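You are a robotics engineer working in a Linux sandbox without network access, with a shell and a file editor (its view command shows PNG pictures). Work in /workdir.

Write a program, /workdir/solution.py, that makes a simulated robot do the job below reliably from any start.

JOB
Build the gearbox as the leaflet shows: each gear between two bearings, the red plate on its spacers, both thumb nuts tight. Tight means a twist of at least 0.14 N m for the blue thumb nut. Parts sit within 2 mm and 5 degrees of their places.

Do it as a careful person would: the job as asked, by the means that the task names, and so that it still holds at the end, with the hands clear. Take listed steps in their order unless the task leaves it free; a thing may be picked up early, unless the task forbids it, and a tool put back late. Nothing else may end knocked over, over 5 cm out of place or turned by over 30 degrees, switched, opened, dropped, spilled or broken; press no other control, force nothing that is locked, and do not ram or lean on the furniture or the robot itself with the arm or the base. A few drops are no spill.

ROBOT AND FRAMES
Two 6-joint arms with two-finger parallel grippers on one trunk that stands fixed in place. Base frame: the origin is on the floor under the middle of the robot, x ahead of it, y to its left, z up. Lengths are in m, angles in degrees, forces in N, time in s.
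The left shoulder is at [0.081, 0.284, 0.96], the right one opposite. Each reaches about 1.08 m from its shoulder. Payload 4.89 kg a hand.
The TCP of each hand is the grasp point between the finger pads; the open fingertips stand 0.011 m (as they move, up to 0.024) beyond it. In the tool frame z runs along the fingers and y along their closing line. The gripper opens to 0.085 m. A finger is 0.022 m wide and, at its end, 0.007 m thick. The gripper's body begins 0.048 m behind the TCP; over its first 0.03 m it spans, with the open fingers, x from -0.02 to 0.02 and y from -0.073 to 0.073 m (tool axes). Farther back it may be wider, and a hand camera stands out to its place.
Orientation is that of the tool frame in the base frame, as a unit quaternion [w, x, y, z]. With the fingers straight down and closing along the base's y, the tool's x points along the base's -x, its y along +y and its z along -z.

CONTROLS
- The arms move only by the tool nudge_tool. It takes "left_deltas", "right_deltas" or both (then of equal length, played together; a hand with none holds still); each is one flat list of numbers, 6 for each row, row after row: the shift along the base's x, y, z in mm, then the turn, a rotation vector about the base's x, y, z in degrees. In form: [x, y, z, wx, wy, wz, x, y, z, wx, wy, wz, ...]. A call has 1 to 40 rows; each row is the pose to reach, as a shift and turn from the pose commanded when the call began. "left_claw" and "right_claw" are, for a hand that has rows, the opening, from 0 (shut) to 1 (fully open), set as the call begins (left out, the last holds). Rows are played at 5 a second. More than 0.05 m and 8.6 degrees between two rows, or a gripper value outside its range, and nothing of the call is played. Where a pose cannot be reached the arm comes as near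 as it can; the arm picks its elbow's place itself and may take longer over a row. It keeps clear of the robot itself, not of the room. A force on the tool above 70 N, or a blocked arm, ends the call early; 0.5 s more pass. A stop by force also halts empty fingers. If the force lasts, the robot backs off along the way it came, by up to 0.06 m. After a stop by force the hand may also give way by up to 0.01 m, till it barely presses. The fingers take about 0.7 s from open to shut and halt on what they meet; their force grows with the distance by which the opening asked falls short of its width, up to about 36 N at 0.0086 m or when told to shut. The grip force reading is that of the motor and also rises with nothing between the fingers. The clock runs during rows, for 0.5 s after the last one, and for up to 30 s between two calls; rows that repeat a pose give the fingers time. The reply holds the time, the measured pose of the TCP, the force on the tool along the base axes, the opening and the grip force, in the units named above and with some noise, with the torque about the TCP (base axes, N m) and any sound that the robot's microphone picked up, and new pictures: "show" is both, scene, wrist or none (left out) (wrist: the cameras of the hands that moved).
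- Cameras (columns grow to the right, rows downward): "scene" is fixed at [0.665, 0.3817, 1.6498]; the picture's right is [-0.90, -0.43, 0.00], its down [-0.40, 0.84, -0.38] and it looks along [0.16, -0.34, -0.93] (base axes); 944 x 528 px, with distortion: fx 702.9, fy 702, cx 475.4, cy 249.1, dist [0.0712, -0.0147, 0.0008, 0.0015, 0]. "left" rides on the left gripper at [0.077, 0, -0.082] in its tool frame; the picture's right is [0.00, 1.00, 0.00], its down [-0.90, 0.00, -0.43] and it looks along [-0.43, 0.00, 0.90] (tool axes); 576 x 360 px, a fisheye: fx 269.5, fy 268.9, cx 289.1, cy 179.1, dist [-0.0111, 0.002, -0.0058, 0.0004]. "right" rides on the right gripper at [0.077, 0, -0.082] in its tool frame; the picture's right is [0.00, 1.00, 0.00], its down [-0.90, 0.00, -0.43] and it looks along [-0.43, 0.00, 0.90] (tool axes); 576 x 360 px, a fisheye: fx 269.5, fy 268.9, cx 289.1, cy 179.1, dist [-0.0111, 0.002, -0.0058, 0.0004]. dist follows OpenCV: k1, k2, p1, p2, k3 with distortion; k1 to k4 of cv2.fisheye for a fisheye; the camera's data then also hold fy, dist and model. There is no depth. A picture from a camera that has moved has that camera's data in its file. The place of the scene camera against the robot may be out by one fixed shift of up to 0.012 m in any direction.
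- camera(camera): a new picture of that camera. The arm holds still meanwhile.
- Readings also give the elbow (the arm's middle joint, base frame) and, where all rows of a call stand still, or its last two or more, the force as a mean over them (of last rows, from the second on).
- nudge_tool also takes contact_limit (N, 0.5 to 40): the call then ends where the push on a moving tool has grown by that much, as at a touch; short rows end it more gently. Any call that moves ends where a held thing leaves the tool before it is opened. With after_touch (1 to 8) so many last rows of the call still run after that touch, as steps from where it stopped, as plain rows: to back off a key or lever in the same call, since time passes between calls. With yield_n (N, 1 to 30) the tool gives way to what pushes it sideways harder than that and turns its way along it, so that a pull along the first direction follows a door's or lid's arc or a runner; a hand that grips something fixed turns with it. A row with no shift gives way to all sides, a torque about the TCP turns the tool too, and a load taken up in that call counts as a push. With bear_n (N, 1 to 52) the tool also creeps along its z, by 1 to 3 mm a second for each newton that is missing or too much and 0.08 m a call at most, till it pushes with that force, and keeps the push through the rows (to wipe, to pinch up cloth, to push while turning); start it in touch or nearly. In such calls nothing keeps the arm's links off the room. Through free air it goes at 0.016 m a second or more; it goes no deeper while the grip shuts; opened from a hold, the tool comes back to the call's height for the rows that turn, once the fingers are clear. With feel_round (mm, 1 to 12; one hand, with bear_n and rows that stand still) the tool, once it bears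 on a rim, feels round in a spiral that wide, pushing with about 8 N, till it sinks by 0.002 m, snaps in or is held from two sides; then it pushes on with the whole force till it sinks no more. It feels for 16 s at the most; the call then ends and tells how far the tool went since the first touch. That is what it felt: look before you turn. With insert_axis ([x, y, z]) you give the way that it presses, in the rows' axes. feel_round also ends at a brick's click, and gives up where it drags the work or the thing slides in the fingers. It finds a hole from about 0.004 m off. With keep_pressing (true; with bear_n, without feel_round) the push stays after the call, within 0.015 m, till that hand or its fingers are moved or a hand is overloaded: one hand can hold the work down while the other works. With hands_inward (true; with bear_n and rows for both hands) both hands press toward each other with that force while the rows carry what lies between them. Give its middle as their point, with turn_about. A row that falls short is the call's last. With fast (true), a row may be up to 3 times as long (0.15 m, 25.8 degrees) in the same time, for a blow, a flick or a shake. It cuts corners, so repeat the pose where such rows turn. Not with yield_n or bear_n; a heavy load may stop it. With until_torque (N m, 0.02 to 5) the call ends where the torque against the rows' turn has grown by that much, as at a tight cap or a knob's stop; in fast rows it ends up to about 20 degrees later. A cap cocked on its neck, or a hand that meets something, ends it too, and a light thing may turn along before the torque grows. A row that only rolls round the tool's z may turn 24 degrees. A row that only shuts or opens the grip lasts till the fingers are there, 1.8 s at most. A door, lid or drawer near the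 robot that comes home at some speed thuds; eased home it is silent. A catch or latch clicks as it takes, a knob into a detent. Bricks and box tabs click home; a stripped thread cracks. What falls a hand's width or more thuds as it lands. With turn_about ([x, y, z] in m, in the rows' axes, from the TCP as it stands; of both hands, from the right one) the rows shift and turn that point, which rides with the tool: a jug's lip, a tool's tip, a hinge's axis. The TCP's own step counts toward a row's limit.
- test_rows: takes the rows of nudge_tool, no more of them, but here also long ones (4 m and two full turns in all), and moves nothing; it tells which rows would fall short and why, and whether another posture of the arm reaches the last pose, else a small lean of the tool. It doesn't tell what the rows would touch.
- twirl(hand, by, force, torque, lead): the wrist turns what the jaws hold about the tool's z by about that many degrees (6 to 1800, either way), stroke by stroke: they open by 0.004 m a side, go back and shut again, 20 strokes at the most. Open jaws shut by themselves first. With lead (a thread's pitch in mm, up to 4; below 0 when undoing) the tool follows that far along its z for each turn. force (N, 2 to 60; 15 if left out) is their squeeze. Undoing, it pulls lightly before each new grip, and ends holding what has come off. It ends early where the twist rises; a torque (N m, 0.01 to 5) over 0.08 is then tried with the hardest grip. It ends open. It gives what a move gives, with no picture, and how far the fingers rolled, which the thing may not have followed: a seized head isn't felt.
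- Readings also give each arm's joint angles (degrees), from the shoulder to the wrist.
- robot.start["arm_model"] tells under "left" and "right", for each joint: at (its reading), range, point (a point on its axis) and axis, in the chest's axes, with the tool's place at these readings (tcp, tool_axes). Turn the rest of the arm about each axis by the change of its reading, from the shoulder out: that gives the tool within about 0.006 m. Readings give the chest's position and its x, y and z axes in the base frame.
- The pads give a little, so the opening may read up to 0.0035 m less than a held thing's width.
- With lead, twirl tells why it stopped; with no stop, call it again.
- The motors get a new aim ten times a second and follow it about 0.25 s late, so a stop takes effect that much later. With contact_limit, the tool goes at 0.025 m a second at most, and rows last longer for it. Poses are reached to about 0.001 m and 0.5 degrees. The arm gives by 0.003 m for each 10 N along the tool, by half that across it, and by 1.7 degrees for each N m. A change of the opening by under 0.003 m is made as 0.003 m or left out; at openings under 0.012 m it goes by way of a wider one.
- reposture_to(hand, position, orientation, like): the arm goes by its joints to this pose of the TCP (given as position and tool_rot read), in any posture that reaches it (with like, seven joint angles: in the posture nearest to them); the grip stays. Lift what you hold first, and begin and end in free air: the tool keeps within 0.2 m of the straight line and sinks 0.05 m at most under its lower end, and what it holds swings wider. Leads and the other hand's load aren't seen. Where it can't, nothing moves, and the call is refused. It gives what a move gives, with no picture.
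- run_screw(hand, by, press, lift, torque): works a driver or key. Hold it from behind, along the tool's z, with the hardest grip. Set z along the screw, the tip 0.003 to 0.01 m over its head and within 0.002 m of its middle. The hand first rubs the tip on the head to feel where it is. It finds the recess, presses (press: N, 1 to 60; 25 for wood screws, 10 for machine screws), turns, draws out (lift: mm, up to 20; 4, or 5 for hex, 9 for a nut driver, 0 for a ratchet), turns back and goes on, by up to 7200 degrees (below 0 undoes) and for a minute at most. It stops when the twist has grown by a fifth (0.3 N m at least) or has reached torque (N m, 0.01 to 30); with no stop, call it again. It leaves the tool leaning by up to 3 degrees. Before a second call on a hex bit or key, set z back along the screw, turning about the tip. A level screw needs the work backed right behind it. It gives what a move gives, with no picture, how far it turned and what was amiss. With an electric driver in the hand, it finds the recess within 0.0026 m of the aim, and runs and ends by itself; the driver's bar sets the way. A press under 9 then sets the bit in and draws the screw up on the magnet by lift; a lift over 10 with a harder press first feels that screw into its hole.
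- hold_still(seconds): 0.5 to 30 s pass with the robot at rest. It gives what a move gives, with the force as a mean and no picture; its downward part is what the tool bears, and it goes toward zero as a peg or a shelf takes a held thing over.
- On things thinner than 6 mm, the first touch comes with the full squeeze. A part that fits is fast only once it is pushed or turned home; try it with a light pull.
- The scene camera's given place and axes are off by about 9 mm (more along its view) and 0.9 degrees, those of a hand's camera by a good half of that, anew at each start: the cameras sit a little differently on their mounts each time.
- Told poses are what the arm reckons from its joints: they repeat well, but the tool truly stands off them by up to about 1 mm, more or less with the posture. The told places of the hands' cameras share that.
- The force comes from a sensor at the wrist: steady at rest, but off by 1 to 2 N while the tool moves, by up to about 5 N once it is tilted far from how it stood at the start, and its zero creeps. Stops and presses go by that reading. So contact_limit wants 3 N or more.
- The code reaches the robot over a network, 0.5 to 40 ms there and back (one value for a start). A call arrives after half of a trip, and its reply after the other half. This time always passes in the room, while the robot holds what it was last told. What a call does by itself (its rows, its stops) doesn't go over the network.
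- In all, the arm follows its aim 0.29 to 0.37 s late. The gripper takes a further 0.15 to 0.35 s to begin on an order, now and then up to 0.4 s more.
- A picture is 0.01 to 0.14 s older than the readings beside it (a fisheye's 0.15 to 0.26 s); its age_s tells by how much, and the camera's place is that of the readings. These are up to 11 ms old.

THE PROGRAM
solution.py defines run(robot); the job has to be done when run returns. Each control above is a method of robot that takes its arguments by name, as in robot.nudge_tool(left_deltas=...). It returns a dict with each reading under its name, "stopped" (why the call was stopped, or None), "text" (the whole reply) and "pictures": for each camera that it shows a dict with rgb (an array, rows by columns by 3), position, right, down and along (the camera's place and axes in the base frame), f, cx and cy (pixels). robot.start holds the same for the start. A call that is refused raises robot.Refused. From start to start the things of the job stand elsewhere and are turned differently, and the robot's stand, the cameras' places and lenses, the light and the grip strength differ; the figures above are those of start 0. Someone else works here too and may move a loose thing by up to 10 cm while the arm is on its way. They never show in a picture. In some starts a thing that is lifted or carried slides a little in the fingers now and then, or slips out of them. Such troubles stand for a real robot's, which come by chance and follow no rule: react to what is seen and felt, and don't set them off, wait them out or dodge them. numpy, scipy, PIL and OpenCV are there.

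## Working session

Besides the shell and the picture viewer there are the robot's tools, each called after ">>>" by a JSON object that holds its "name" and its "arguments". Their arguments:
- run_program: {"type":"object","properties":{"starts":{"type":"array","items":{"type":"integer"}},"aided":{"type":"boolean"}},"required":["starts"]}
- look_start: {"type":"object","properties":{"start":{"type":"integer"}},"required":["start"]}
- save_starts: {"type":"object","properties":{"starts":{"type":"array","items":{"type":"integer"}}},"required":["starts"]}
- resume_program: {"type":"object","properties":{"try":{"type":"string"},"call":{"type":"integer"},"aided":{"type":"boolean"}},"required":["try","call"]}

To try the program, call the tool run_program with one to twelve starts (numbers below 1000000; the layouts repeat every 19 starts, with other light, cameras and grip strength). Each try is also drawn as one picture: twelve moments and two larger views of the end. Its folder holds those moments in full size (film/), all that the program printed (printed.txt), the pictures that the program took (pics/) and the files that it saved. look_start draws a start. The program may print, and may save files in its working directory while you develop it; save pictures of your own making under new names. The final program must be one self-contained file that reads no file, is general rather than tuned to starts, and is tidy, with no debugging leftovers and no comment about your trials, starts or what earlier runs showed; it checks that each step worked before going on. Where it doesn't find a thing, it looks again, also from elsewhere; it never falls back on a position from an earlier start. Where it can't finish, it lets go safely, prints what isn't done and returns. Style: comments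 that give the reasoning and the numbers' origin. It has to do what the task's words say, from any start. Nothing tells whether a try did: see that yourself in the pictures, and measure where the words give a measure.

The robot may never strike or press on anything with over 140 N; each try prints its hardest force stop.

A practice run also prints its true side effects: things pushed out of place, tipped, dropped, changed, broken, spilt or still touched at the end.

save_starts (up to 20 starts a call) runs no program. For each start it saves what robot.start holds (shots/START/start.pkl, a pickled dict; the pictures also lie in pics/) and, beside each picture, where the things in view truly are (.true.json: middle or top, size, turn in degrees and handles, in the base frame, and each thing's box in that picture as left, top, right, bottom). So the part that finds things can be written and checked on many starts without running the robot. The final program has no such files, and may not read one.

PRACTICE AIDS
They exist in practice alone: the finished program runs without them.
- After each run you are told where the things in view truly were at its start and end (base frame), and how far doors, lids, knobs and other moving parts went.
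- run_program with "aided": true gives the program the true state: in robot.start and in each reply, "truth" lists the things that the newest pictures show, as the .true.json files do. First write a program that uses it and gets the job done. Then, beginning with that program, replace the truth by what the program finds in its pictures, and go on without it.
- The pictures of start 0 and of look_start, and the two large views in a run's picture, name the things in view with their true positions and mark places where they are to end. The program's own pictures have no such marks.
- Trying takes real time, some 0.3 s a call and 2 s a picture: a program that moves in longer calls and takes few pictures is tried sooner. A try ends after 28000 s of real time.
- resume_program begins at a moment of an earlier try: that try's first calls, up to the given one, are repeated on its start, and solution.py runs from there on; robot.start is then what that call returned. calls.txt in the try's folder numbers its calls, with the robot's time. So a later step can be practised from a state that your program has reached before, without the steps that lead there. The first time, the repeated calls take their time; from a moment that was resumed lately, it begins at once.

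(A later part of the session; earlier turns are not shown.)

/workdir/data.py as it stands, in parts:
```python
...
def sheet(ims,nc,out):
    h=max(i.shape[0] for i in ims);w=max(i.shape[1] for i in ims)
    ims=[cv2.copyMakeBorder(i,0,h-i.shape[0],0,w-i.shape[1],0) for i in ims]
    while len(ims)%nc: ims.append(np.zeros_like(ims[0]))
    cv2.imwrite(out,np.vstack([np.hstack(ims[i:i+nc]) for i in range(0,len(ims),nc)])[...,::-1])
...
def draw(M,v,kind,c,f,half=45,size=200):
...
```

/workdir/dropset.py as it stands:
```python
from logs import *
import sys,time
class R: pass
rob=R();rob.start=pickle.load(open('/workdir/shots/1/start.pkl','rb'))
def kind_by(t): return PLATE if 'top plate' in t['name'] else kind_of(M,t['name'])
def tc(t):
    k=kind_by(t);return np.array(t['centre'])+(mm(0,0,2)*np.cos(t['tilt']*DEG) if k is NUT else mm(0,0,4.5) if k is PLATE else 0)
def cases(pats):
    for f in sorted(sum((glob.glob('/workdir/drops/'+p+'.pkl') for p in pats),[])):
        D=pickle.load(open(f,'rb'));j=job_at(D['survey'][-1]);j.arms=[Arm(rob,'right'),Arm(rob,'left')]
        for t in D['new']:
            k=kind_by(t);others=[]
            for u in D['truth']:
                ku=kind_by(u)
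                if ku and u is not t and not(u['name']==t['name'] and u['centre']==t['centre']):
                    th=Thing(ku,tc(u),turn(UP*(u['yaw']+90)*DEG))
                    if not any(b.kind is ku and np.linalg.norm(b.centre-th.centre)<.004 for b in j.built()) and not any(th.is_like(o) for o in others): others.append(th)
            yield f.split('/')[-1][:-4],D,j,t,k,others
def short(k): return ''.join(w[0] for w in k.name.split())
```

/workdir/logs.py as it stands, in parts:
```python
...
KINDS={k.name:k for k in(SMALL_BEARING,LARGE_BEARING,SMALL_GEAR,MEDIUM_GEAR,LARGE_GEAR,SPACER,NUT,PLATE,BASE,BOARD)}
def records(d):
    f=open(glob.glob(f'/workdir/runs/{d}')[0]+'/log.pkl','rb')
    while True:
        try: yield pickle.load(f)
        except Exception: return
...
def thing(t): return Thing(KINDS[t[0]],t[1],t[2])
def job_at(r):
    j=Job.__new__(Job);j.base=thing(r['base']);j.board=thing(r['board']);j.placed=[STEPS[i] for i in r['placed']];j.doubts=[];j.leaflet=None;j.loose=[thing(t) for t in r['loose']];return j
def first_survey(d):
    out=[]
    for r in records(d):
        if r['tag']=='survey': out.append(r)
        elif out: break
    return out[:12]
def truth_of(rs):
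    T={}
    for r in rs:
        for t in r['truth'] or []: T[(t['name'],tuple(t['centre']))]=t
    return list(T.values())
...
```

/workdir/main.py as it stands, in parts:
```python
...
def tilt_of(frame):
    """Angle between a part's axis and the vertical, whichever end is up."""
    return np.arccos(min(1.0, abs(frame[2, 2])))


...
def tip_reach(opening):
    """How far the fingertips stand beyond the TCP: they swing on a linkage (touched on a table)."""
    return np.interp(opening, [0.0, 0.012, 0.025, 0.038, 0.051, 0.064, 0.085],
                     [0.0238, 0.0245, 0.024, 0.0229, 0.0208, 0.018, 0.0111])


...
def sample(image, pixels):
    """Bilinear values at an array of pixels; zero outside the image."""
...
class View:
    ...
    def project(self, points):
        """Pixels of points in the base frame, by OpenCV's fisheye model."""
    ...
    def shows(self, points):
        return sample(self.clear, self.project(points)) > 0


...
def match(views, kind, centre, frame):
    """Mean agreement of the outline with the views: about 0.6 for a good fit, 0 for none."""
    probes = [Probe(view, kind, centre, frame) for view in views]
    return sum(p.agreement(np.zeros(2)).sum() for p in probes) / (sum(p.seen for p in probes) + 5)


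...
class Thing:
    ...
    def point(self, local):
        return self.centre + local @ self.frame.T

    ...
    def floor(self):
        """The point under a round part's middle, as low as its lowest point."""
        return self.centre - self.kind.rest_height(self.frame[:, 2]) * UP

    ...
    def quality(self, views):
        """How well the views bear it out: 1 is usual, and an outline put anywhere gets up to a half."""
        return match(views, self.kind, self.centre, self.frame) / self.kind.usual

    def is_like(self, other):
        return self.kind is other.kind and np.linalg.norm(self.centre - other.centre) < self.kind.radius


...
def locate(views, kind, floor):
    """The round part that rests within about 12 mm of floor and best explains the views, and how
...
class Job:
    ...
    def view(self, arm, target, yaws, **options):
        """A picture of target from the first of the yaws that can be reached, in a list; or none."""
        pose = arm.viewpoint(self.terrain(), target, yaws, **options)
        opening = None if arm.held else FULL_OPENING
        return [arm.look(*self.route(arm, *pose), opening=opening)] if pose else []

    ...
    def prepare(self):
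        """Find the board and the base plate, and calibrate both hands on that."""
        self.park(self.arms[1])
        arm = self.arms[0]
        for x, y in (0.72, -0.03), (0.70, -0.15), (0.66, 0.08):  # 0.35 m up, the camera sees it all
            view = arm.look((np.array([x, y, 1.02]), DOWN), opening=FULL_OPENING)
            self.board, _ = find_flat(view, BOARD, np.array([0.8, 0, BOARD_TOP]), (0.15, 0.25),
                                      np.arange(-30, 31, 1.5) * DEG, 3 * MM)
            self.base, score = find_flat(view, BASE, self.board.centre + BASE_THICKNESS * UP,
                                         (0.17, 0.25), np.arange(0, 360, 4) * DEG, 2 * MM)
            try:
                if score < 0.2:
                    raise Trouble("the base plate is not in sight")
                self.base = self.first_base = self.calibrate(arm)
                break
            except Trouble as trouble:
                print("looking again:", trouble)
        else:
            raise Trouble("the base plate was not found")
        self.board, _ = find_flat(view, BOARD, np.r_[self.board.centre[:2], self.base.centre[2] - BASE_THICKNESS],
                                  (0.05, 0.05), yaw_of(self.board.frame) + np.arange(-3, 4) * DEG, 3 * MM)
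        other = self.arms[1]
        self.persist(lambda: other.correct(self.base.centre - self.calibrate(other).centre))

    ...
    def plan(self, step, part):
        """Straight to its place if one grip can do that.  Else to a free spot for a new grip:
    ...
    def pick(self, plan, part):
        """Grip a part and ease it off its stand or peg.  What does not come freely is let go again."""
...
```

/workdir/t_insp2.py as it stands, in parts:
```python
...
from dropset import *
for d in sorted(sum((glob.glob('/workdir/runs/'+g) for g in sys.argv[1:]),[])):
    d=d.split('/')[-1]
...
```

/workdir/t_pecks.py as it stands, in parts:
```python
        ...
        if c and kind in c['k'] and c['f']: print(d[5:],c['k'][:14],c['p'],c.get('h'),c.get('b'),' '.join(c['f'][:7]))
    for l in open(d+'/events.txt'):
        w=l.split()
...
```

View /workdir/v/pics.png

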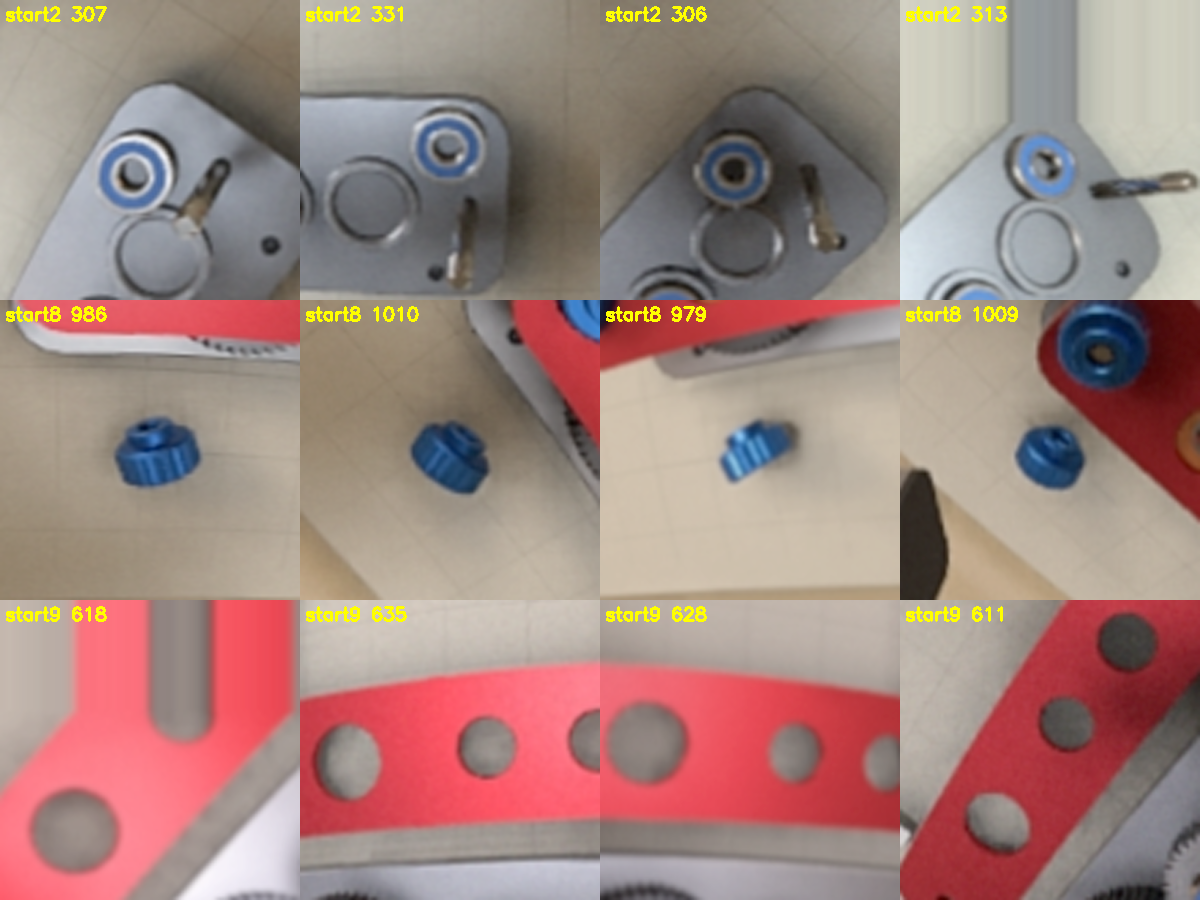

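```bash
cd /workdir && export OMP_NUM_THREADS=1 OPENBLAS_NUM_THREADS=1 && sed -n 128,136p runs/027_start2/calls.txt | cut -c1-260; python3 mk_drops.py '027_*'; cat > t_tmp.py <<'EOF'
from dropset import *
for n in (129,153,177,201):
    r=[r for r in records('027_start2') if r['n']==n][0];j=job_at(r);j.arms=[Arm(rob,'left'),Arm(rob,'right')]
    t=min([t for t in r['truth'] if 'small sealed' in t['name']],key=lambda t:np.linalg.norm(tc(t)-[.858,.12,.76]))
    p=Thing(SMALL_BEARING,tc(t),np.eye(3));j.loose=[q for q in j.loose if not q.is_like(p)]+[p]
    pl=j.plan(STEPS[2],p);post=j.base.point(mm(0,76,49))
    print(n,pl.cost,pl.final,'post top in tool',np.round((post-pl.pick.place)@pl.pick.frame/MM,1),'open',pl.pick.opening,'tilt',tilt_of(pl.pick.frame)/DEG,'tip',tip_reach(.022))
EOF
python3 t_tmp.py
```

```text
128 417.9 s nudge_tool
129 421.5 s nudge_tool
130 423.5 s nudge_tool
131 426.8 s nudge_tool
132 428.0 s nudge_tool
133 429.7 s nudge_tool
134 430.8 s nudge_tool
135 432.7 s nudge_tool
136 434.3 s nudge_tool
129 2.2141591562126615 True post top in tool [-16.2   4.3 -19.6] open 0.034 tilt 0.0 tip 0.024115384615384615
153 1.2871546972720516 True post top in tool [-18.    1.5 -19.6] open 0.034 tilt 8.537736462515939e-07 tip 0.024115384615384615
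177 1.317529495068203 True post top in tool [-20.6   5.1 -19.6] open 0.034 tilt 8.537736462515939e-07 tip 0.024115384615384615
201 1.3185518644995486 True post top in tool [-20.4   5.3 -19.6] open 0.034 tilt 8.537736462515939e-07 tip 0.024115384615384615
```

```bash
cd /workdir && cat > solution.py <<'EOF'
import numpy as np
def run(robot):
    print(robot.start['text'][:600])
    for claw in (.40,.36,.32,.28,.24,0):
        r=robot.nudge_tool(left_deltas=[0]*18,left_claw=claw,show='both' if claw in(.40,0) else 'none')
        print(claw,r['left_position'],r['left_finger_gap'],r['left_grip_force'],r['left_ft_force'],r['left_wrist_torque'])
EOF
```

```text
(no output)
```

>>> {"name": "resume_program", "arguments": {"try": "027_start2", "call": 131, "aided": true}}

```text
start 2: the program ran to its end; ended at 435 s after 6 calls; force stops 0; side effects: none; picture: runs/028_start2/film.png
truly, at the start (base frame, m): small sealed bearing middle [0.82, 0.259, 0.752], turned 2.0 degrees; small sealed bearing middle [0.84, 0.21, 0.752], turned -90.0 degrees; small gear middle [0.925, 0.275, 0.767], turned -90.0 degrees; small sealed bearing middle [0.781, 0.27, 0.752], turned 22.0 degrees; small sealed bearing middle [0.765, 0.21, 0.752], turned -90.0 degrees; medium gear middle [0.931, 0.192, 0.764], turned 156.0 degrees; large sealed bearing middle [0.832, -0.122, 0.752], turned -157.0 degrees; large sealed bearing middle [0.84, -0.175, 0.752], turned -90.0 degrees; large gear middle [0.925, -0.12, 0.767], turned -90.0 degrees; gearbox top plate middle [0.755, 0.05, 0.76], turned -90.0 degrees; spacer sleeve middle [1.002, -0.014, 0.754], turned -11.0 degrees; spacer sleeve middle [0.883, -0.182, 0.762], turned 43.0 degrees; blue thumb nut middle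 [0.958, 0.09, 0.755], turned -90.0 degrees; blue thumb nut middle [0.958, 0.01, 0.755], turned -90.0 degrees
truly, at the end (base frame, m): small sealed bearing middle [0.858, 0.122, 0.76], turned -106.0 degrees; small sealed bearing middle [0.84, 0.21, 0.752], turned -90.0 degrees; small gear middle [0.925, 0.275, 0.767], turned -90.0 degrees; small sealed bearing middle [0.875, 0.063, 0.76], turned -85.0 degrees; small sealed bearing middle [0.765, 0.21, 0.752], turned -90.0 degrees; medium gear middle [0.931, 0.192, 0.764], turned 156.0 degrees; large sealed bearing middle [0.875, 0.017, 0.76], turned -86.0 degrees; large sealed bearing middle [0.84, -0.175, 0.752], turned -90.0 degrees; large gear middle [0.925, -0.12, 0.767], turned -90.0 degrees; gearbox top plate middle [0.755, 0.05, 0.76], turned -90.0 degrees; spacer sleeve middle [1.002, -0.014, 0.754], turned -11.0 degrees; spacer sleeve middle [0.883, -0.182, 0.762], turned 43.0 degrees; blue thumb nut middle [0.958, 0.09, 0.755], turned -90.0 degrees; blue thumb nut middle [0.958, 0.01, 0.755], turned -90.0 degrees; gearbox base plate middle [0.875, 0.05, 0.777], turned -90.0 degrees; gearbox kit board middle [0.84, 0.05, 0.751], turned -90.0 degrees
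t: 426.8
left_position: [0.8587, 0.1246, 0.7859]
left_tool_rot: [0.002, 0.086, 0.996, -0.002]
left_ft_force: [0.3, -0.4, 0.3]
left_wrist_torque: [0.06, 0.05, 0.0]
left_finger_gap: 0.0344
left_grip_force: 0.0
left_joint angles: [11.2, 61.2, 0.0, 49.3, 110.8, 89.8, 1.3]
left_elbow: [0.424, 0.3409, 1.165]
right_position: [0.52, -0.3492, 1.0292]
right_tool_rot: [-0.001, -0.002, 1.0, 0.002]
right_ft_force: [0.1, 0.1, 0.0]
right_wrist_torque: [0.0, 0.03, -0.01]
right_finger_gap: 0.0851
right_grip_force: 0.1
right_joint angles: [-8.1, -4.0, 0.0, 110.7, 106.6, 89.8, -8.3]
right_elbow: [0.032, -0.4091,
0.4 [0.8586, 0.1246, 0.7858] 0.0344 0.1 [0.2, -0.3, 0.6] [0.04, 0.05, -0.01]
0.36 [0.8586, 0.1246, 0.7858] 0.0304 0.0 [0.1, -0.5, 0.6] [0.07, 0.03, -0.01]
0.32 [0.8586, 0.1246, 0.7858] 0.0275 0.0 [0.3, -0.4, 0.4] [0.07, 0.07, -0.02]
0.28 [0.8586, 0.1246, 0.7858] 0.0237 0.1 [0.2, -0.5, 0.7] [0.08, 0.05, 0.01]
0.24 [0.8587, 0.1245, 0.788] 0.0203 0.4 [0.2, -0.7, 3.2] [-0.01, 0.09, -0.02]
0 [0.8587, 0.1245, 0.788] 0.0 35.1 [0.5, -0.3, 0.5] [0.04, 0.08, -0.02]
```

```bash
cd /workdir && export OMP_NUM_THREADS=1 OPENBLAS_NUM_THREADS=1 && cat > t_bite.py <<'EOF'
from dropset import *
import re,os
for d in sorted(sum((glob.glob('/workdir/runs/'+g) for g in sys.argv[1:]),[])):
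    if not os.path.exists(d+'/events.txt'): continue
    d=d.split('/')[-1];ev=open(f'runs/{d}/events.txt').read().split('\n');R={r['n']:r for r in records(d) if r['tag']=='inspect'}
    for i,l in enumerate(ev):
        m=re.match(r'(\d+) \d+ inspect (\w+) (\w+ bearing) \[(.*?)\] tilt (\S+) moved .*?\] (.*)',l)
        if not m: continue
        n=int(m[1]);r=R[n];k=KINDS[m[3]];c=mm(*map(float,m[4].split()))
        out=[]
        for e in ev[i+1:i+8]:
            if 'trouble' in e: out.append(e.split('trouble: ')[1][:24]+e[e.find('in row'):][:9]*('in row' in e));break
            if ' home ' in e: out.append('OK');break
            if ' pick ' in e: out.append('P%s'%e.split()[5])
        if float(m[5])>0.1: print(d,n,m[2],short(k),'tilt',m[5],out);continue
        j=job_at(r);j.arms=[Arm(rob,m[2])];p=Thing(k,c,np.eye(3));j.loose=[q for q in j.loose if not q.is_like(p)]+[p]
        st=[s for s in STEPS if s not in j.placed][0];pl=j.plan(st,p)
        tip=pl.pick.place+pl.pick.frame[:,2]*tip_reach(2*k.radius) if pl else c
        print(d,n,m[2],short(k),'z%d'%st.z,'tip %+.1f'%((tip-c)[2]/MM),'lean %d'%(tilt_of(pl.pick.frame)/DEG+.5) if pl else None,m[6][:22],out,flush=True)
EOF
python3 t_bite.py '027_*' '026_*' '024_*' > bites.txt; grep -v "'OK'\|let go" bites.txt | cut -c1-150; echo; grep "'OK'\|let go" bites.txt | grep -v " tilt [0-9.]* \[" | awk '{print $5,$7,$9}' | sort | uniq -c
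```

```text
024_start19 47 left sb z4 tip +0.3 lean 0 err [0.4 0.2 1. ] tilt ['P35', 'the left arm was stoppedin row 7 ']
024_start22 139 left sb z30 tip -1.5 lean 0 err [-0.2  0.9  0.2] t ['P30', 'the left arm was stoppedin row 11']
024_start23 34 right lb z4 tip +0.3 lean 0 err [ 0.3 -0.2  0.1] t ['the right hand met somet']
024_start27 47 left sb z4 tip +0.3 lean 0 err [-0.4  0.3  0.2] t ['the fingers did not clos']
024_start28 46 right sb z4 tip +0.3 lean 0 err [-0.2  0.2 -0. ] t ['P31', 'the right arm was stoppein row 13']
024_start28 138 right lb z30 tip -1.5 lean 0 err [-0.2  0.2 -0. ] t ['P31', 'the right arm was stoppein row 5 ']
024_start6 61 right sb z4 tip +0.3 lean 0 err [-0.1 -0.2  0.1] t ['the fingers did not clos']
024_start6 148 right sb z30 tip -1.5 lean 0 err [0.3 0.1 0.1] tilt ['P41', 'the right arm was stoppein row 11']
026_start10 47 right sb z4 tip +0.3 lean 0 err [ 0.7 -0.2  0.2] t ['P30', 'the right arm was stoppein row 7 ']
026_start11 60 left sb z4 tip +0.3 lean 0 err [-1.1 -0.  -0.6] t ['P21', 'the left arm was stoppedin row 17']
026_start11 170 left sb z30 tip -1.5 lean 0 err [-0.6 -0.  -0.6] t ['P21']
026_start2 62 left sb z4 tip +0.3 lean 0 err [-0.   0.1  0.2] t ['the fingers did not clos']
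026_start3 180 right lb z30 tip -1.5 lean 0 err [ 0.3 -0.7 -0.2] t ['the fingers did not clos']
026_start4 264 right lb tilt 73.9 ["the large bearing can't "]
026_start6 234 left sb z30 tip -1.5 lean 5 err [-0.1 -0.1  0.2] t ['P40']
026_start7 61 left lb z4 tip +0.3 lean 0 err [-0.7 -1.   0.9] t ['the fingers did not clos']
026_start8 35 right lb z4 tip +0.3 lean 0 err [-0.1  1.  -0.5] t ['P23', 'the right arm was stoppein row 12']
026_start9 227 right sb z30 tip -1.5 lean 0 err [ 0.7 -0.3 -1.5] t ['P40', 'the right hand met somet']
026_start9 279 right sb z30 tip -1.5 lean 0 err [-0.2  0.5  0.1] t ['P40', 'the right hand met somet']
027_start10 35 right lb z4 tip +0.3 lean 0 err [ 0.2 -0.4  0.2] t ['P30', 'the right arm was stoppein row 5 ']
027_start10 115 left sb z4 tip +1.5 lean 0 err [0.3 0.2 0.2] tilt ['the fingers did not clos']
027_start11 134 left sb z4 tip +1.5 lean 0 err [-0.5  0.9 -0.7] t ['the left arm was stoppedin row 3 ']
027_start11 158 left sb z4 tip +1.5 lean 0 err [ 0.2  0.7 -0.7] t ['the fingers did not clos']
027_start12 62 left sb z4 tip +0.3 lean 0 err [-0.1 -0.2 -0.4] t ['the fingers did not clos']
027_start12 332 left sb z30 tip -3.0 lean 0 err [ 0.  -0.3 -0.4] t ['P40', 'P39']
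027_start2 105 left sb z4 tip +1.5 lean 0 err [-1.1  0.4  0.2] t ['the left arm was stoppedin row 3 ']
027_start2 129 left sb z4 tip +1.5 lean 0 err [-0.2  0.2  0.2] t ['the fingers did not clos']
027_start2 153 left sb z4 tip +1.5 lean 0 err [-0.1  0.2  0.2] t ['the fingers did not clos']
027_start2 177 left sb z4 tip +1.5 lean 0 err [-0.5  0.6  0.2] t ['the fingers did not clos']
027_start2 201 left sb z4 tip +1.5 lean 0 err [-0.8  0.4  0.2] t ['the fingers did not clos']
027_start2 224 right sb tilt 25.4 ['the fingers did not clos']
027_start2 270 right sb z4 tip +0.0 None err [ 0.7 -0.5  0.2] t ['the fingers did not clos']
027_start2 294 right sb z4 tip +8.1 lean 60 err [ 0.2 -0.3  0.2] t ['the left arm was stoppedin row 3 ']
027_start2 320 left sb z4 tip +0.0 None err [-1.3  0.3  0.2] t ['the fingers did not clos']
027_start2 345 left sb z4 tip +1.5 lean 0 err [-0.8  0.5  0.2] t ['the fingers did not clos']
027_start5 256 right lb tilt 67.7 ['P42', 'P41']
027_start7 46 right sb z4 tip +0.3 lean 0 err [-0.  -0.2 -0.1] t ['the fingers did not clos']
027_start8 36 right lb z4 tip +0.3 lean 0 err [ 0.2  0.8 -0.4] t ['the fingers did not clos']
027_start8 436 right lb z30 tip -1.5 lean 0 err [ 0.3  1.4 -0.4] t ['P23', 'the right arm was stoppein row 4 ']
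027_start8 463 right lb z30 tip -1.5 lean 0 err [ 0.1  1.2 -0.4] t ['the right hand met somet']
027_start8 488 right lb z30 tip -1.5 lean 0 err [ 0.5  1.2 -0.4] t ['P23', 'the right arm was stoppein row 9 ']
027_start9 321 left sb z30 tip +0.3 lean 0 err [ 0.2 -0.3  0.2] t ['the left arm was stoppedin row 3 ']

      1 z30 +0.3 5
     98 z30 -1.5 0
      7 z30 -1.5 5
    111 z4 +0.3 0
      7 z4 +0.3 5
```

```bash
cd /workdir && export OMP_NUM_THREADS=1 OPENBLAS_NUM_THREADS=1 && cat > t_tmp.py <<'EOF'
from dropset import *
import re
for d,n in (('024_start27',47),('024_start6',61),('026_start2',62),('026_start7',61),('027_start12',62),('027_start7',46),('027_start8',36),('026_start3',180),('024_start23',34),('027_start8',463),('026_start9',227),('026_start9',279)):
    rs=list(records(d));a=[r for r in rs if r['n']==n][0];ev=[l for l in open(f'runs/{d}/events.txt') if l.startswith(f'{n} ') and 'inspect' in l][0]
    m=re.match(r'(\d+) \d+ inspect (\w+) (\w+ bearing) \[(.*?)\]',ev);k=KINDS[m[3]];c=mm(*map(float,m[4].split()))
    before=[tc(t) for t in truth_of([r for r in rs if r['n']<=n][-30:]) if kind_by(t) is k]
    after=[t for t in truth_of([r for r in rs if r['n']>n and r['tag']=='survey'][:12]) if kind_by(t) is k]
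    near=min(after,key=lambda t:np.linalg.norm(tc(t)-c))
    print(d,n,np.round(c/MM),'rel',np.round((c-job_at(a).base.centre)/MM),'nearest after',np.round((tc(near)-c)/MM),near['tilt'])
EOF
python3 t_tmp.py
```

```text
024_start27 47 [715. 275. 752.] rel [-110.  225.   -4.] nearest after [  0. -65.  -0.] 0
024_start6 61 [715.  60. 752.] rel [-110.  160.   -4.] nearest after [35. 37. -0.] 0
026_start2 62 [820. 259. 752.] rel [-55. 209.  -4.] nearest after [ 20. -49.  -0.] 0
026_start7 61 [811. -59. 763.] rel [-14. -59.   7.] nearest after [-11. -21.  -3.] 0
027_start12 62 [790. 160. 752.] rel [-35. 160.  -4.] nearest after [ 6. 56.  0.] 0
027_start7 46 [715. 160. 752.] rel [-110.  160.   -4.] nearest after [ 62. -17.   0.] 0
027_start8 36 [ 790. -174.  752.] rel [ -35. -225.   -4.] nearest after [-0. 69.  0.] 0
026_start3 180 [ 790. -226.  752.] rel [ -35. -225.   -4.] nearest after [50. 66.  0.] 0
024_start23 34 [ 790. -155.  752.] rel [ -35. -155.   -4.] nearest after [-1.  0. -0.] 0
027_start8 463 [ 824. -147.  752.] rel [  -1. -198.   -4.] nearest after [-0. -2.  0.] 180
026_start9 227 [774.  64. 750.] rel [-51. 114.  -6.] nearest after [ 51. -68.   9.] 0
026_start9 279 [690.  90. 752.] rel [-135.  140.   -4.] nearest after [59. 41. -0.] 0
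```

```bash
cd /workdir && grep -B3 "met something" runs/024_start23/events.txt runs/027_*/events.txt | cut -c1-260; awk '$1>=870 && $1<=900' runs/027_start8/events.txt | cut -c1-200;  awk '$1>=228 && $1<=385' runs/027_start7/events.txt | cut -c1-200
```

```text
runs/024_start23/events.txt-32 88 survey red plate [705.   0. 765.] 0; small gear [891. 207. 761.] 47; large bearing [ 790. -155.  752.] 0; large bearing [ 791. -212.  752.] 0; thumb nut [908.  40. 757.] 0; thumb nut [908. -40. 757.] 0; small bearing [715. 160
runs/024_start23/events.txt-34 126 inspect right large bearing [ 790.3 -155.2  752.1] tilt 0.0 moved [ 0.4 -0.  -0.1] err [ 0.3 -0.2  0.1] tilt 0
runs/024_start23/events.txt-38 134   call right ['stopped in row 4 (right hand): the held thing left the tool; the commanded pose is now the measured one'] [ 0.79   -0.1552  0.7903] 
runs/024_start23/events.txt:38 134 PRINT trouble: the right hand met something on its way
--
runs/027_start5/events.txt-368 1110 home spacer 76 14 False err [  1.6 152.3  -0.3] tilt 0
runs/027_start5/events.txt-381 1139 survey rp [706 -49 764] 0; tn [909 -10 756] 0; tn [909 -90 757] 0; s [ 700 -280  760] 0
runs/027_start5/events.txt-384 1157 inspect right spacer [ 700.1 -280.5  761.7] tilt 0.0 moved [ 0.1 -0.4  1.4] err [ 0.1 -0.5 -0.3] tilt 0
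runs/027_start5/events.txt:388 1166 PRINT trouble: the right hand met something on its way
--
runs/027_start8/events.txt-460 1371 survey rp [705  50 764] 0; lb [ 824 -147  752] 0; tn [890  75 756] 0; tn [908  11 756] 0; sb [791 198 752] 0; sb [714 211 752] 0; s [ 719 -206  762] 0; s [ 644 -240  755] 0
runs/027_start8/events.txt-463 1393 inspect right large bearing [ 824.1 -146.8  751.6] tilt 0.0 moved [0.1 0.4 0. ] err [ 0.1  1.2 -0.4] tilt 180
runs/027_start8/events.txt-467 1402   call right ['stopped in row 5 (right hand): the held thing left the tool; the commanded pose is now the measured one'] [ 0.8241 -0.1468  0.7892] 
runs/027_start8/events.txt:467 1402 PRINT trouble: the right hand met something on its way
--
runs/027_start8/events.txt-807 2271 survey tn [689  40 759] 90; tn [888   3 757] 90
runs/027_start8/events.txt-810 2310 inspect left thumb nut [688.9  40.8 758.6] tilt 90.0 moved [0.1 0.3 0.1] err [-0.1  2.8 -0.4] tilt 90
runs/027_start8/events.txt-814 2320   call left ['stopped in row 5 (left hand): the held thing left the tool; the commanded pose is now the measured one'] [0.6891 0.0625 0.7856] 
runs/027_start8/events.txt:814 2320 PRINT trouble: the left hand met something on its way
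871 2459 pick left grip 23 lean 0 cost 1.5 True gap 0.022
872 2463 LETGO thumb nut [823. -24. 829.]
873 2464 PRINT trouble: let go on purpose
877 2471  base [0.18 0.1 ] [825.79  50.81] yaw 1.04 
882 2480 home thumb nut -76 52 False err [0.2 0.8 7.6] tilt 180
895 2508 survey tn [888   3 758] 90; tn [828 -26 798] 0
897 2544 PRINT trouble: the thumb nut is not where it was seen
900 2550  base [ 0.09 -0.3 ] [825.88  50.51] yaw 0.84 
231 658 pick right grip 22 lean -20 cost 6.7 True gap 0.0129
232 661 LETGO spacer [840. -70. 835.]
233 662 PRINT trouble: let go on purpose
237 670  base [ 0.9  -0.22] [825.13  -0.1 ] yaw 0.36 
241 677 home spacer -76 14 False err [-8.4 -5.1 -0.1] tilt 0
254 704 survey rp [704   0 764] 0; tn [908 -40 756] 0; tn [908  40 756] 0; s [623  90 745] 90; s [834 -72 770] 0
257 744 inspect right spacer [836.8 -73.5 765.3] tilt 0.0 moved [ 3.1 -1.9 -4.2] err [ 2.8 -2.5 -4.7] tilt 0
257 744 PRINT trouble: the spacer can't be gripped as it lies
260 762  base [ 0.11 -0.18] [825.24  -0.28] yaw 0.47 
264 770 home spacer -76 14 False err [-8.1 -5.3 -0.1] tilt 0
277 799 survey rp [704   0 764] 0; tn [907  40 757] 0; tn [907 -40 757] 0; s [625  89 746] 90; s [834 -72 770] 0
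280 837 inspect right spacer [836.3 -73.4 765.5] tilt 0.0 moved [ 2.3 -1.8 -4.5] err [ 2.3 -2.4 -4.5] tilt 0
280 837 PRINT trouble: the spacer can't be gripped as it lies
283 855  base [0.02 0.3 ] [825.26   0.02] yaw 0.45 
287 862 home spacer -76 14 False err [-8.1 -5.  -0.1] tilt 0
300 890 survey rp [704   0 764] 0; tn [907 -40 756] 0; tn [908  40 757] 0; s [625  90 746] 90; s [ 591 -376  748] 0
303 919 PRINT trouble: the spacer is not where it was seen
306 924  base [-0.38 -0.02] [824.88  -0.  ] yaw 0.37 
310 932 home spacer -76 14 False err [-8.6 -5.  -0.1] tilt 0
323 959 survey rp [704   0 764] 0; tn [908 -40 757] 0; tn [908  40 756] 0; s [624  90 745] 90; s [1073 -290  752] 39
326 991 inspect right spacer [625.3  89.2 746.9] tilt 90.0 moved [ 1.5 -0.8  1.9] err [0.3 0.2 0.9] tilt 90
330 1001 pick right grip 22 lean 55 cost 12.2 True gap 0.0129
331 1007  held [-0.4  0.  -0.3] 1.0 q 0.76/0.63 err [-0.3  0.4 -0.8] tilt 0
331 1007  base [0.55 0.1 ] [825.43   0.09] yaw 0.62 
333 1011  feel 47.6 lat [-0.4  0.2] [-5.1, -0.5, 4.9] 
335 1015  feel 48.6 lat [ 0.5 -0.4] [-4.6, -0.6, 4.6] 
337 1018  feel 47.7 lat [-0.4  0.4] [-5.1, -0.7, 4.7] 
339 1022  feel 49.3 lat [ 0.4 -0.3] [-4.1, -0.5, 4.9] 
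341 1029  feel 28.1 lat [0.5 0.2] [-4.2, -0.9, 5.5] 
348 1046 home spacer -76 14 True err [-2.7 -8.9 -0.1] tilt 0
348 1046 PRINT trouble: no spacer was found that can be gripped
363 1080 survey rp [704   0 764] 0; tn [907  40 757] 0; tn [908 -40 756] 0; s [652 234 748] 90
365 1106 inspect left spacer [652.4 233.2 748. ] tilt 90.0 moved [-0.1 -0.6 -0.2] err [-176.6  300.2  -22. ] tilt 0
365 1106 PRINT trouble: the spacer can't be gripped as it lies
380 1153 survey rp [704   0 764] 0; tn [907 -40 756] 0; tn [908  40 756] 0; s [1064 -296  758] 46
380 1153 PRINT trouble: no spacer was found that can be gripped
```

```bash
cd /workdir && cat > t_feels.py <<'EOF'
import glob,re,sys,collections,numpy as np
R=collections.defaultdict(list)
for f in sorted(sum((glob.glob(f'runs/{g}/events.txt') for g in sys.argv[1:]),[])):
    cur=[];kind=None
    for l in open(f):
        w=l.split()
        if len(w)<3: continue
        if w[2]=='inspect': cur=[];kind=' '.join(re.match(r'.*inspect \w+ ([a-z ]+) \[',l).groups())
        if w[2]=='held': cur=['H']
        if w[2]=='feel' and cur: cur.append(float(w[3]))
        if cur[1:] and (w[2] in('home','inspect') or 'trouble' in l):
            z=l.split(' True')[0].split(' False')[0].split()[-1] if w[2]=='home' else 'X'
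            R[kind,z].append((f[5:-11],cur[1:]));cur=[]
for k,v in sorted(R.items()):
    last=np.array([c[-1] for _,c in v]);print(k,len(v),'last %.1f..%.1f'%(last.min(),last.max()),'pecks',collections.Counter(len(c) for _,c in v).most_common())
    for n,c in v:
        if k[1]=='X' or len(c)>3: print('    ',n,c)
EOF
python3 t_feels.py '024_*' '026_*' '027_*'; grep -B26 -A22 "red plate did not" runs/027_start6/events.txt | cut -c1-170
```

```text
('large bearing', '30') 29 last -0.8..0.9 pecks [(1, 29)]
('large bearing', '4') 32 last -0.1..2.7 pecks [(1, 32)]
('large gear', '17') 29 last -2.1..2.4 pecks [(1, 27), (4, 1), (3, 1)]
     024_start27 [6.2, 5.8, 7.5, 2.4]
('medium gear', '17') 32 last -0.8..1.6 pecks [(1, 32)]
('red plate', '37') 25 last -1.2..2.5 pecks [(1, 24), (2, 1)]
('red plate', 'X') 1 last 22.7..22.7 pecks [(11, 1)]
     027_start6 [3.8, 3.9, 12.4, 3.8, 3.7, 22.9, 23.1, 3.6, 7.1, 11.9, 22.7]
('small bearing', '30') 56 last -2.4..2.1 pecks [(1, 55), (3, 1)]
('small bearing', '4') 62 last -0.7..2.6 pecks [(1, 61), (2, 1)]
('small bearing', 'X') 1 last 7.5..7.5 pecks [(11, 1)]
     026_start6 [7.4, 7.4, 7.5, 7.4, 7.5, 7.5, 7.6, 7.5, 7.4, 7.5, 7.5]
('small gear', '17') 29 last -0.9..2.7 pecks [(1, 28), (3, 1)]
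('spacer', '14') 54 last -1.5..28.1 pecks [(1, 49), (7, 1), (2, 1), (4, 1), (8, 1), (5, 1)]
     024_start23 [49.2, 49.3, 47.4, 49.2, 49.5, 49.1, -0.3]
     026_start8 [47.2, 48.9, 47.3, -0.8]
     027_start4 [47.6, 49.1, 48.0, 49.3, 48.5, 49.3, 49.2, -0.3]
     027_start7 [47.6, 48.6, 47.7, 49.3, 28.1]
('spacer', 'X') 1 last 49.7..49.7 pecks [(11, 1)]
     024_start26 [49.5, 49.7, 49.8, 48.6, 49.7, 50.0, 49.7, 47.8, 49.9, 48.3, 49.7]
('thumb nut', '52') 1 last 17.4..17.4 pecks [(1, 1)]
237 665 pick right grip 41 lean 0 cost 3.2 True gap 0.0133
238 669  held [-0.5 -0.  -0.4] -0.2 q 0.53/0.25 err [-0.2  0.3 -0.5] tilt 0
238 669  base [ 0.54 -0.53] [ 825.56 -100.56] yaw -0.22 
242 684  feel -0.8 lat [0.3 0.3] [0.2, -0.5, 0.4] NO TOUCH
249 694 home spacer -76 14 True err [ 0.3 -0.6  0.2] tilt 0
251 704 inspect right spacer [ 777.1 -216.1  762.2] tilt 0.0 moved [ 0.5  0.  -0.5] err [ 0.1 -0.1  0.2] tilt 0
255 712 pick right grip 40 lean 0 cost 3.2 True gap 0.0136
256 716  held [-0.5 -0.  -0.4] -0.6 q 0.82/0.45 err [-0.1 -0.1 -0.9] tilt 0
256 716  base [-0.92  0.25] [ 824.65 -100.31] yaw -0.30 
259 730  feel -0.4 lat [-0.2  0. ] [0.2, -0.4, 0.2] 
266 741 home spacer 76 14 True err [ 0.  -0.3  0.2] tilt 0
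267 743  base [0.23 0.18] [ 824.87 -100.13] yaw -0.28 
269 750 inspect right red plate [ 705.2 -100.3  764.6] tilt 0.0 moved [ 0.7 -0.3 -0.5] err [ 0.2 -0.3  4.6] tilt 0
273 759 pick right grip 40 lean 0 cost 0.4 True gap 0.044
274 761  held [0. 0. 0.] -0.5 q 1.09/1.06 err [ 0.1 -0.4  4.5] tilt 0
276 769  feel 3.8 lat [ 0.5 -0.3] [0.3, -0.1, 0.9] 
278 776  feel 3.9 lat [-0.3  0.1] [0.5, 0.1, 0.4] 
280 782  feel 12.4 lat [ 0.1 -0.6] [-0.2, -0.4, -1.1] 
282 789  feel 3.8 lat [0.4 0.3] [0.8, -0.8, 0.2] 
284 796  feel 3.7 lat [-0.5 -0.1] [-0.2, -0.2, 0.0] 
286 800  feel 22.9 lat [0.6 0.7] [0.0, 1.0, -0.1] 
288 803  feel 23.1 lat [ 0.4 -1.2] [0.3, -1.1, 0.0] 
290 810  feel 3.6 lat [0.4 0.3] [0.0, -0.1, 0.5] 
292 816  feel 7.1 lat [-0.8  0.1] [-0.4, 0.3, -0.7] 
294 822  feel 11.9 lat [ 0.5 -0.8] [0.3, -1.2, 0.4] 
296 826  feel 22.7 lat [-0.9  0. ] [-0.4, -2.4, -0.5] 
296 826 PRINT trouble: the red plate did not go in
301 845  feel 3.5 lat [-0.7 -0.1] [-0.1, -0.3, -1.3] 
305 853 home red plate 0 37 False err [-0.1 -1.1 16.2] tilt 0
318 881 survey rp [ 703 -100  765] 0; tn [ 913 -143  757] 0; tn [908 -44 757] 0
320 894  base [-0.23  0.81] [824.64 -99.32] yaw -0.44 
322 902 inspect right red plate [703.5 -99.8 764.5] tilt 0.0 moved [ 0.1 -0.3 -0. ] err [ 0.5 -0.8  4.5] tilt 0
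326 910 pick right grip 41 lean 0 cost 0.4 True gap 0.044
327 913  held [-0.2  0.  -0.2] 0.0 q 1.11/1.11 err [-0.1 -0.6  4.4] tilt 0
330 922  feel -0.3 lat [0.3 0.1] [0.0, -0.1, 0.4] NO TOUCH
333 926  base [-0.    0.57] [824.63 -98.75] yaw -0.28 
333 926 home red plate 0 37 True err [-0.4  0.2  4.2] tilt 0
336 936 inspect right thumb nut [ 913.2 -142.4  757.2] tilt 0.0 moved [0.2 0.3 0.1] err [ 0.2 -0.4  2.2] tilt 0
339 943 PRINT trouble: the fingers did not close on the thumb nut
354 974 survey tn [ 894 -226  757] 0; tn [908 -43 757] 0
357 990 inspect right thumb nut [ 893.5 -225.5  757.2] tilt 0.0 moved [-0.1  0.3  0. ] err [-0.5 -0.5  2.2] tilt 0
361 1000 pick right grip 41 lean 0 cost 0.5 True gap 0.0211
362 1003  held [-0.7 -0.  -0.5] 1.2 q 0.67/0.42 err [ 0.2 -0.3  1.7] tilt 0
362 1003  base [-0.02  0.06] [824.61 -98.69] yaw -0.04 
364 1007  feel 4.5 lat [-0.2 -0.5] [-0.6, -0.7, 0.3] 
367 1013  feel -0.2 lat [-0.1 -0.1] [-0.3, 0.2, 0.7] NO TOUCH
371 1024 inspect right thumb nut [908.2 -43.1 757.2] tilt 0.0 moved [0.4 0.3 0.1] err [ 0.2 -0.1  2.2] tilt 0
375 1033 pick right grip 41 lean -10 cost 1.8 True gap 0.0217
376 1035 LETGO thumb nut [876. -35. 830.]
```

```bash
cd /workdir && cat >> t_feels.py <<'EOF'
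for k,v in sorted(R.items()):
    if k[1] in('4',): print(k,sorted(x for _,c in v for x in c));print([(n,c) for n,c in v if max(c)>1.6])
EOF
python3 t_feels.py '022_*' '024_*' '026_*' '027_*' | tail -4; export OMP_NUM_THREADS=1 OPENBLAS_NUM_THREADS=1; python3 t_insp2.py 027_start8 027_start9 027_start5 027_start7 | sort -k4,4 -k3,3
```

```text
('large bearing', '4') [-0.1, 0.0, 0.0, -0.0, -0.0, 0.1, 0.1, 0.1, 0.1, 0.1, 0.1, 0.1, 0.1, 0.2, 0.2, 0.2, 0.2, 0.2, 0.3, 0.3, 0.3, 0.3, 0.4, 0.4, 0.4, 0.4, 0.5, 0.6, 0.6, 0.7, 0.8, 0.8, 0.8, 0.8, 0.9, 0.9, 1.0, 1.0, 1.1, 1.2, 1.6, 2.1, 2.7]
[('024_start26', [2.7]), ('027_start4', [2.1])]
('small bearing', '4') [-0.7, -0.1, -0.1, 0.0, -0.0, -0.0, -0.0, -0.0, -0.0, 0.1, 0.1, 0.1, 0.1, 0.1, 0.1, 0.1, 0.2, 0.2, 0.2, 0.2, 0.2, 0.2, 0.2, 0.2, 0.2, 0.2, 0.2, 0.2, 0.2, 0.2, 0.2, 0.2, 0.2, 0.2, 0.2, 0.2, 0.2, 0.3, 0.3, 0.3, 0.3, 0.3, 0.3, 0.3, 0.3, 0.3, 0.3, 0.3, 0.3, 0.3, 0.3, 0.3, 0.3, 0.4, 0.4, 0.4, 0.4, 0.4, 0.4, 0.4, 0.4, 0.4, 0.4, 0.4, 0.4, 0.4, 0.4, 0.4, 0.5, 0.5, 0.5, 0.5, 0.5, 0.5, 0.5, 0.5, 0.5, 0.6, 1.4, 2.1, 2.2, 2.3, 2.6, 3.0]
[('022_start0', [2.3]), ('024_start28', [2.6]), ('027_start1', [2.2]), ('027_start1', [2.1]), ('027_start12', [3.0, 0.3])]
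027_start5 256 lb REAL t111 e1.0 q 0.66/0.59 0.65 tilt 67 [ -8. -68.  13.]
027_start5 268 lb REAL t90 e1.1 q 0.05/0.79 0.67 tilt 90 [-76. 159.   5.]
027_start8 436 lb REAL t180 e1.4 q 1.03/1.04 1.08 tilt 0 [  -1. -198.   -4.]
027_start8 463 lb REAL t180 e1.2 q 1.00/1.02 1.05 tilt 0 [  -1. -198.   -4.]
027_start8 488 lb REAL t180 e1.4 q 1.01/1.03 1.06 tilt 0 [  -1. -199.   -3.]
027_start8 515 lb REAL t180 e1.2 q 1.02/1.02 1.06 tilt 0 [  -2. -148.   -3.]
027_start7 144 lg REAL t26 e0.9 q 1.05/0.50 0.80 tilt 25 [  42. -148.    8.]
027_start8 383 lg REAL t22 e1.6 q 0.72/0.40 0.58 tilt 22 [ -0. -37.  19.]
027_start8 423 lg REAL t22 e0.9 q 0.67/0.45 0.58 tilt 20 [ -1. -38.  19.]
027_start9 128 lg REAL t90 e0.8 q 0.45/0.67 0.57 tilt 89 [ 54. -27.  18.]
027_start9 168 lg REAL t90 e0.6 q 0.47/0.72 0.61 tilt 89 [ 54. -27.  18.]
027_start8 219 mg REAL t34 e1.4 q 0.89/0.87 0.89 tilt 35 [ 35. 135.   8.]
027_start8 246 mg REAL t35 e0.9 q 0.62/0.78 0.70 tilt 36 [213. 124.  -0.]
027_start8 273 mg REAL t34 e1.2 q 1.22/1.22 1.23 tilt 34 [212. 115.  -1.]
027_start7 326 s REAL t90 e0.4 q 0.88/0.90 0.94 tilt 89 [-199.   90.  -10.]
027_start7 398 s REAL t3 e1.0 q 0.55/0.85 0.75 tilt 0 [ -1. -77.  42.]
027_start8 166 sb REAL t18 e1.2 q 1.06/1.11 1.14 tilt 18 [-17.  36.   8.]
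027_start9 372 sb REAL t90 e0.4 q 0.37/0.51 0.51 tilt 90 [-46.  77.   3.]
027_start9 394 sb REAL t90 e0.5 q 0.37/0.63 0.62 tilt 90 [-45.  77.   3.]
027_start8 767 tn REAL t151 e2.4 q 0.92/0.85 0.92 tilt 30 [-98.  51.   2.]
027_start8 810 tn REAL t90 e2.8 q 0.78/0.72 0.77 tilt 89 [-136.   -9.    3.]
027_start8 867 tn REAL t180 e0.9 q 0.84/0.84 0.88 tilt 0 [-78. -62.  -2.]
027_start8 897 tn REAL t180 e0.6 q 0.44/0.66 0.57 tilt 0 [ -0. -76.  43.]
027_start5 235 lb false q 0.17/0.36 0.31 tilt 70 [-192.   -6.   -3.]
027_start8 403 lg false q 0.34/0.17 0.26 tilt 59 [-249.  361.    4.]
027_start9 148 lg false q 0.19/0.36 0.28 tilt 63 [-150.  297.   11.]
027_start7 303 s false q 0.40/0.38 0.41 tilt 89 [-240. -382.  -18.]
027_start7 365 s false q 0.60/0.64 0.66 tilt 89 [-171.  235.   -8.]
027_start8 1016 tn false q 0.32/0.34 0.35 tilt 0 [ 52. 155.  -1.]
027_start8 920 tn false q 0.22/0.49 0.37 tilt 72 [-179.  182.   11.]
027_start8 944 tn false q 0.39/0.31 0.37 tilt 0 [ 56. 165.  -3.]
027_start8 968 tn false q 0.35/0.30 0.34 tilt 0 [ 54. 224.  -0.]
027_start8 992 tn false q 0.49/0.51 0.52 tilt 77 [-168.  240.   -9.]
```

```bash
cd /workdir && export OMP_NUM_THREADS=1 OPENBLAS_NUM_THREADS=1; cat > t_tmp.py <<'EOF'
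from dropset import *
ims=[]
for d,n in (('027_start7',365),('027_start8',992),('026_start5',125),('027_start8',897),('027_start8',383),('027_start9',128)):
    rs=[r for r in records(d) if r['n'] in(n-1,n)];b=rs[-1];k=[s for i,s in enumerate(STEPS) if i not in b['placed']][0].kind
    L=[thing(t) for t in b['loose'] if t[0]==k.name]
    eye=b['place']+b['frame']@b['mount'][0];ray=b['frame']@np.array([-np.sin(25*DEG),0,np.cos(25*DEG)])
    part=min(L,key=lambda p:np.linalg.norm(np.cross(p.centre-eye,ray)));V=[view(r) for r in rs];p,q=locate(V,k,part.floor())
    for v in V: ims.append(draw(M,v,k,p.centre,p.frame,60,330));cv2.putText(ims[-1],'%s %d %.2f'%(d[4:],n,p.quality([v])),(2,14),0,.5,(255,255,0),1)
sheet(ims,4,'v/pics.png')
EOF
python3 t_tmp.py
```

```text
(no output)
```

View /workdir/v/pics.png

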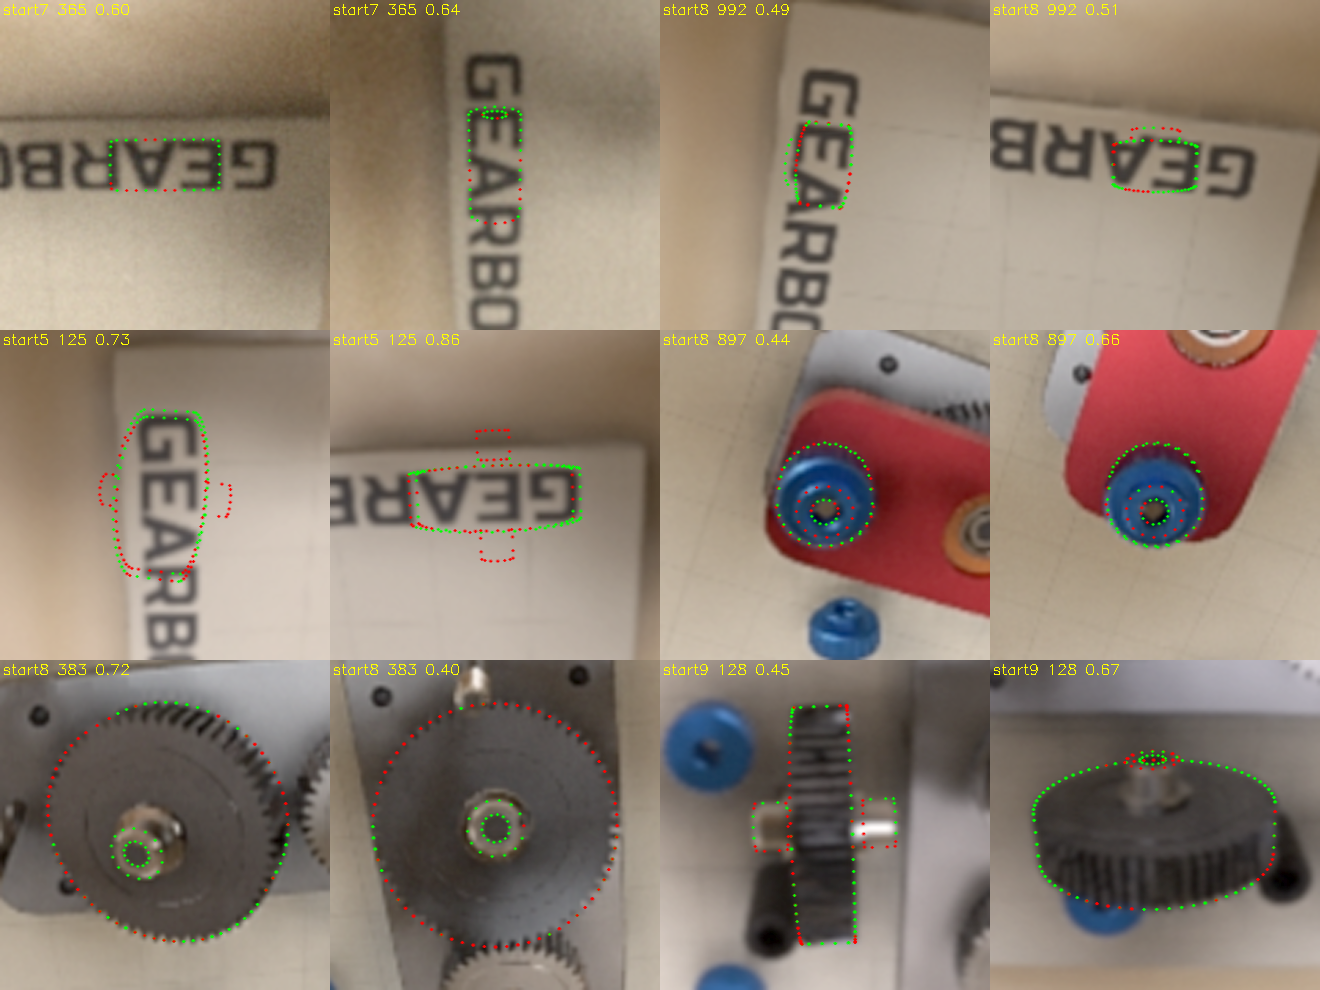

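```bash
cd /workdir && export OMP_NUM_THREADS=1 OPENBLAS_NUM_THREADS=1; cat > t_tmp.py <<'EOF'
from dropset import *
rs=first_survey('027_start1');j=job_at(rs[-1]);ims=[]
for r in rs:
    v=view(r)
    if v.shows(j.board.point(mm(-140,150,0))) and np.linalg.norm(v.eye-j.board.point(mm(-140,150,0)))<.27:
        P=j.board.point(MM*np.stack(np.meshgrid(np.arange(-60,300,.5),np.arange(-170,-90,.5),[0.]),-1)[:,:,0][...,[1,0,2]])
        im=sample(v.rgb,v.project(P)).copy()
        for y in range(-50,300,50): cv2.putText(im,str(y),(2*(y+60),150),0,.4,(255,0,0),1);cv2.line(im,(2*(y+60),130),(2*(y+60),140),(255,0,0))
        for x in(-150,-130,-110): cv2.line(im,(0,2*(x+170)),(10,2*(x+170)),(255,0,0))
        ims.append(im)
cv2.imwrite('v/pics.png',np.vstack(ims)[...,::-1])
EOF
python3 t_tmp.py
```

```text
(no output)
```

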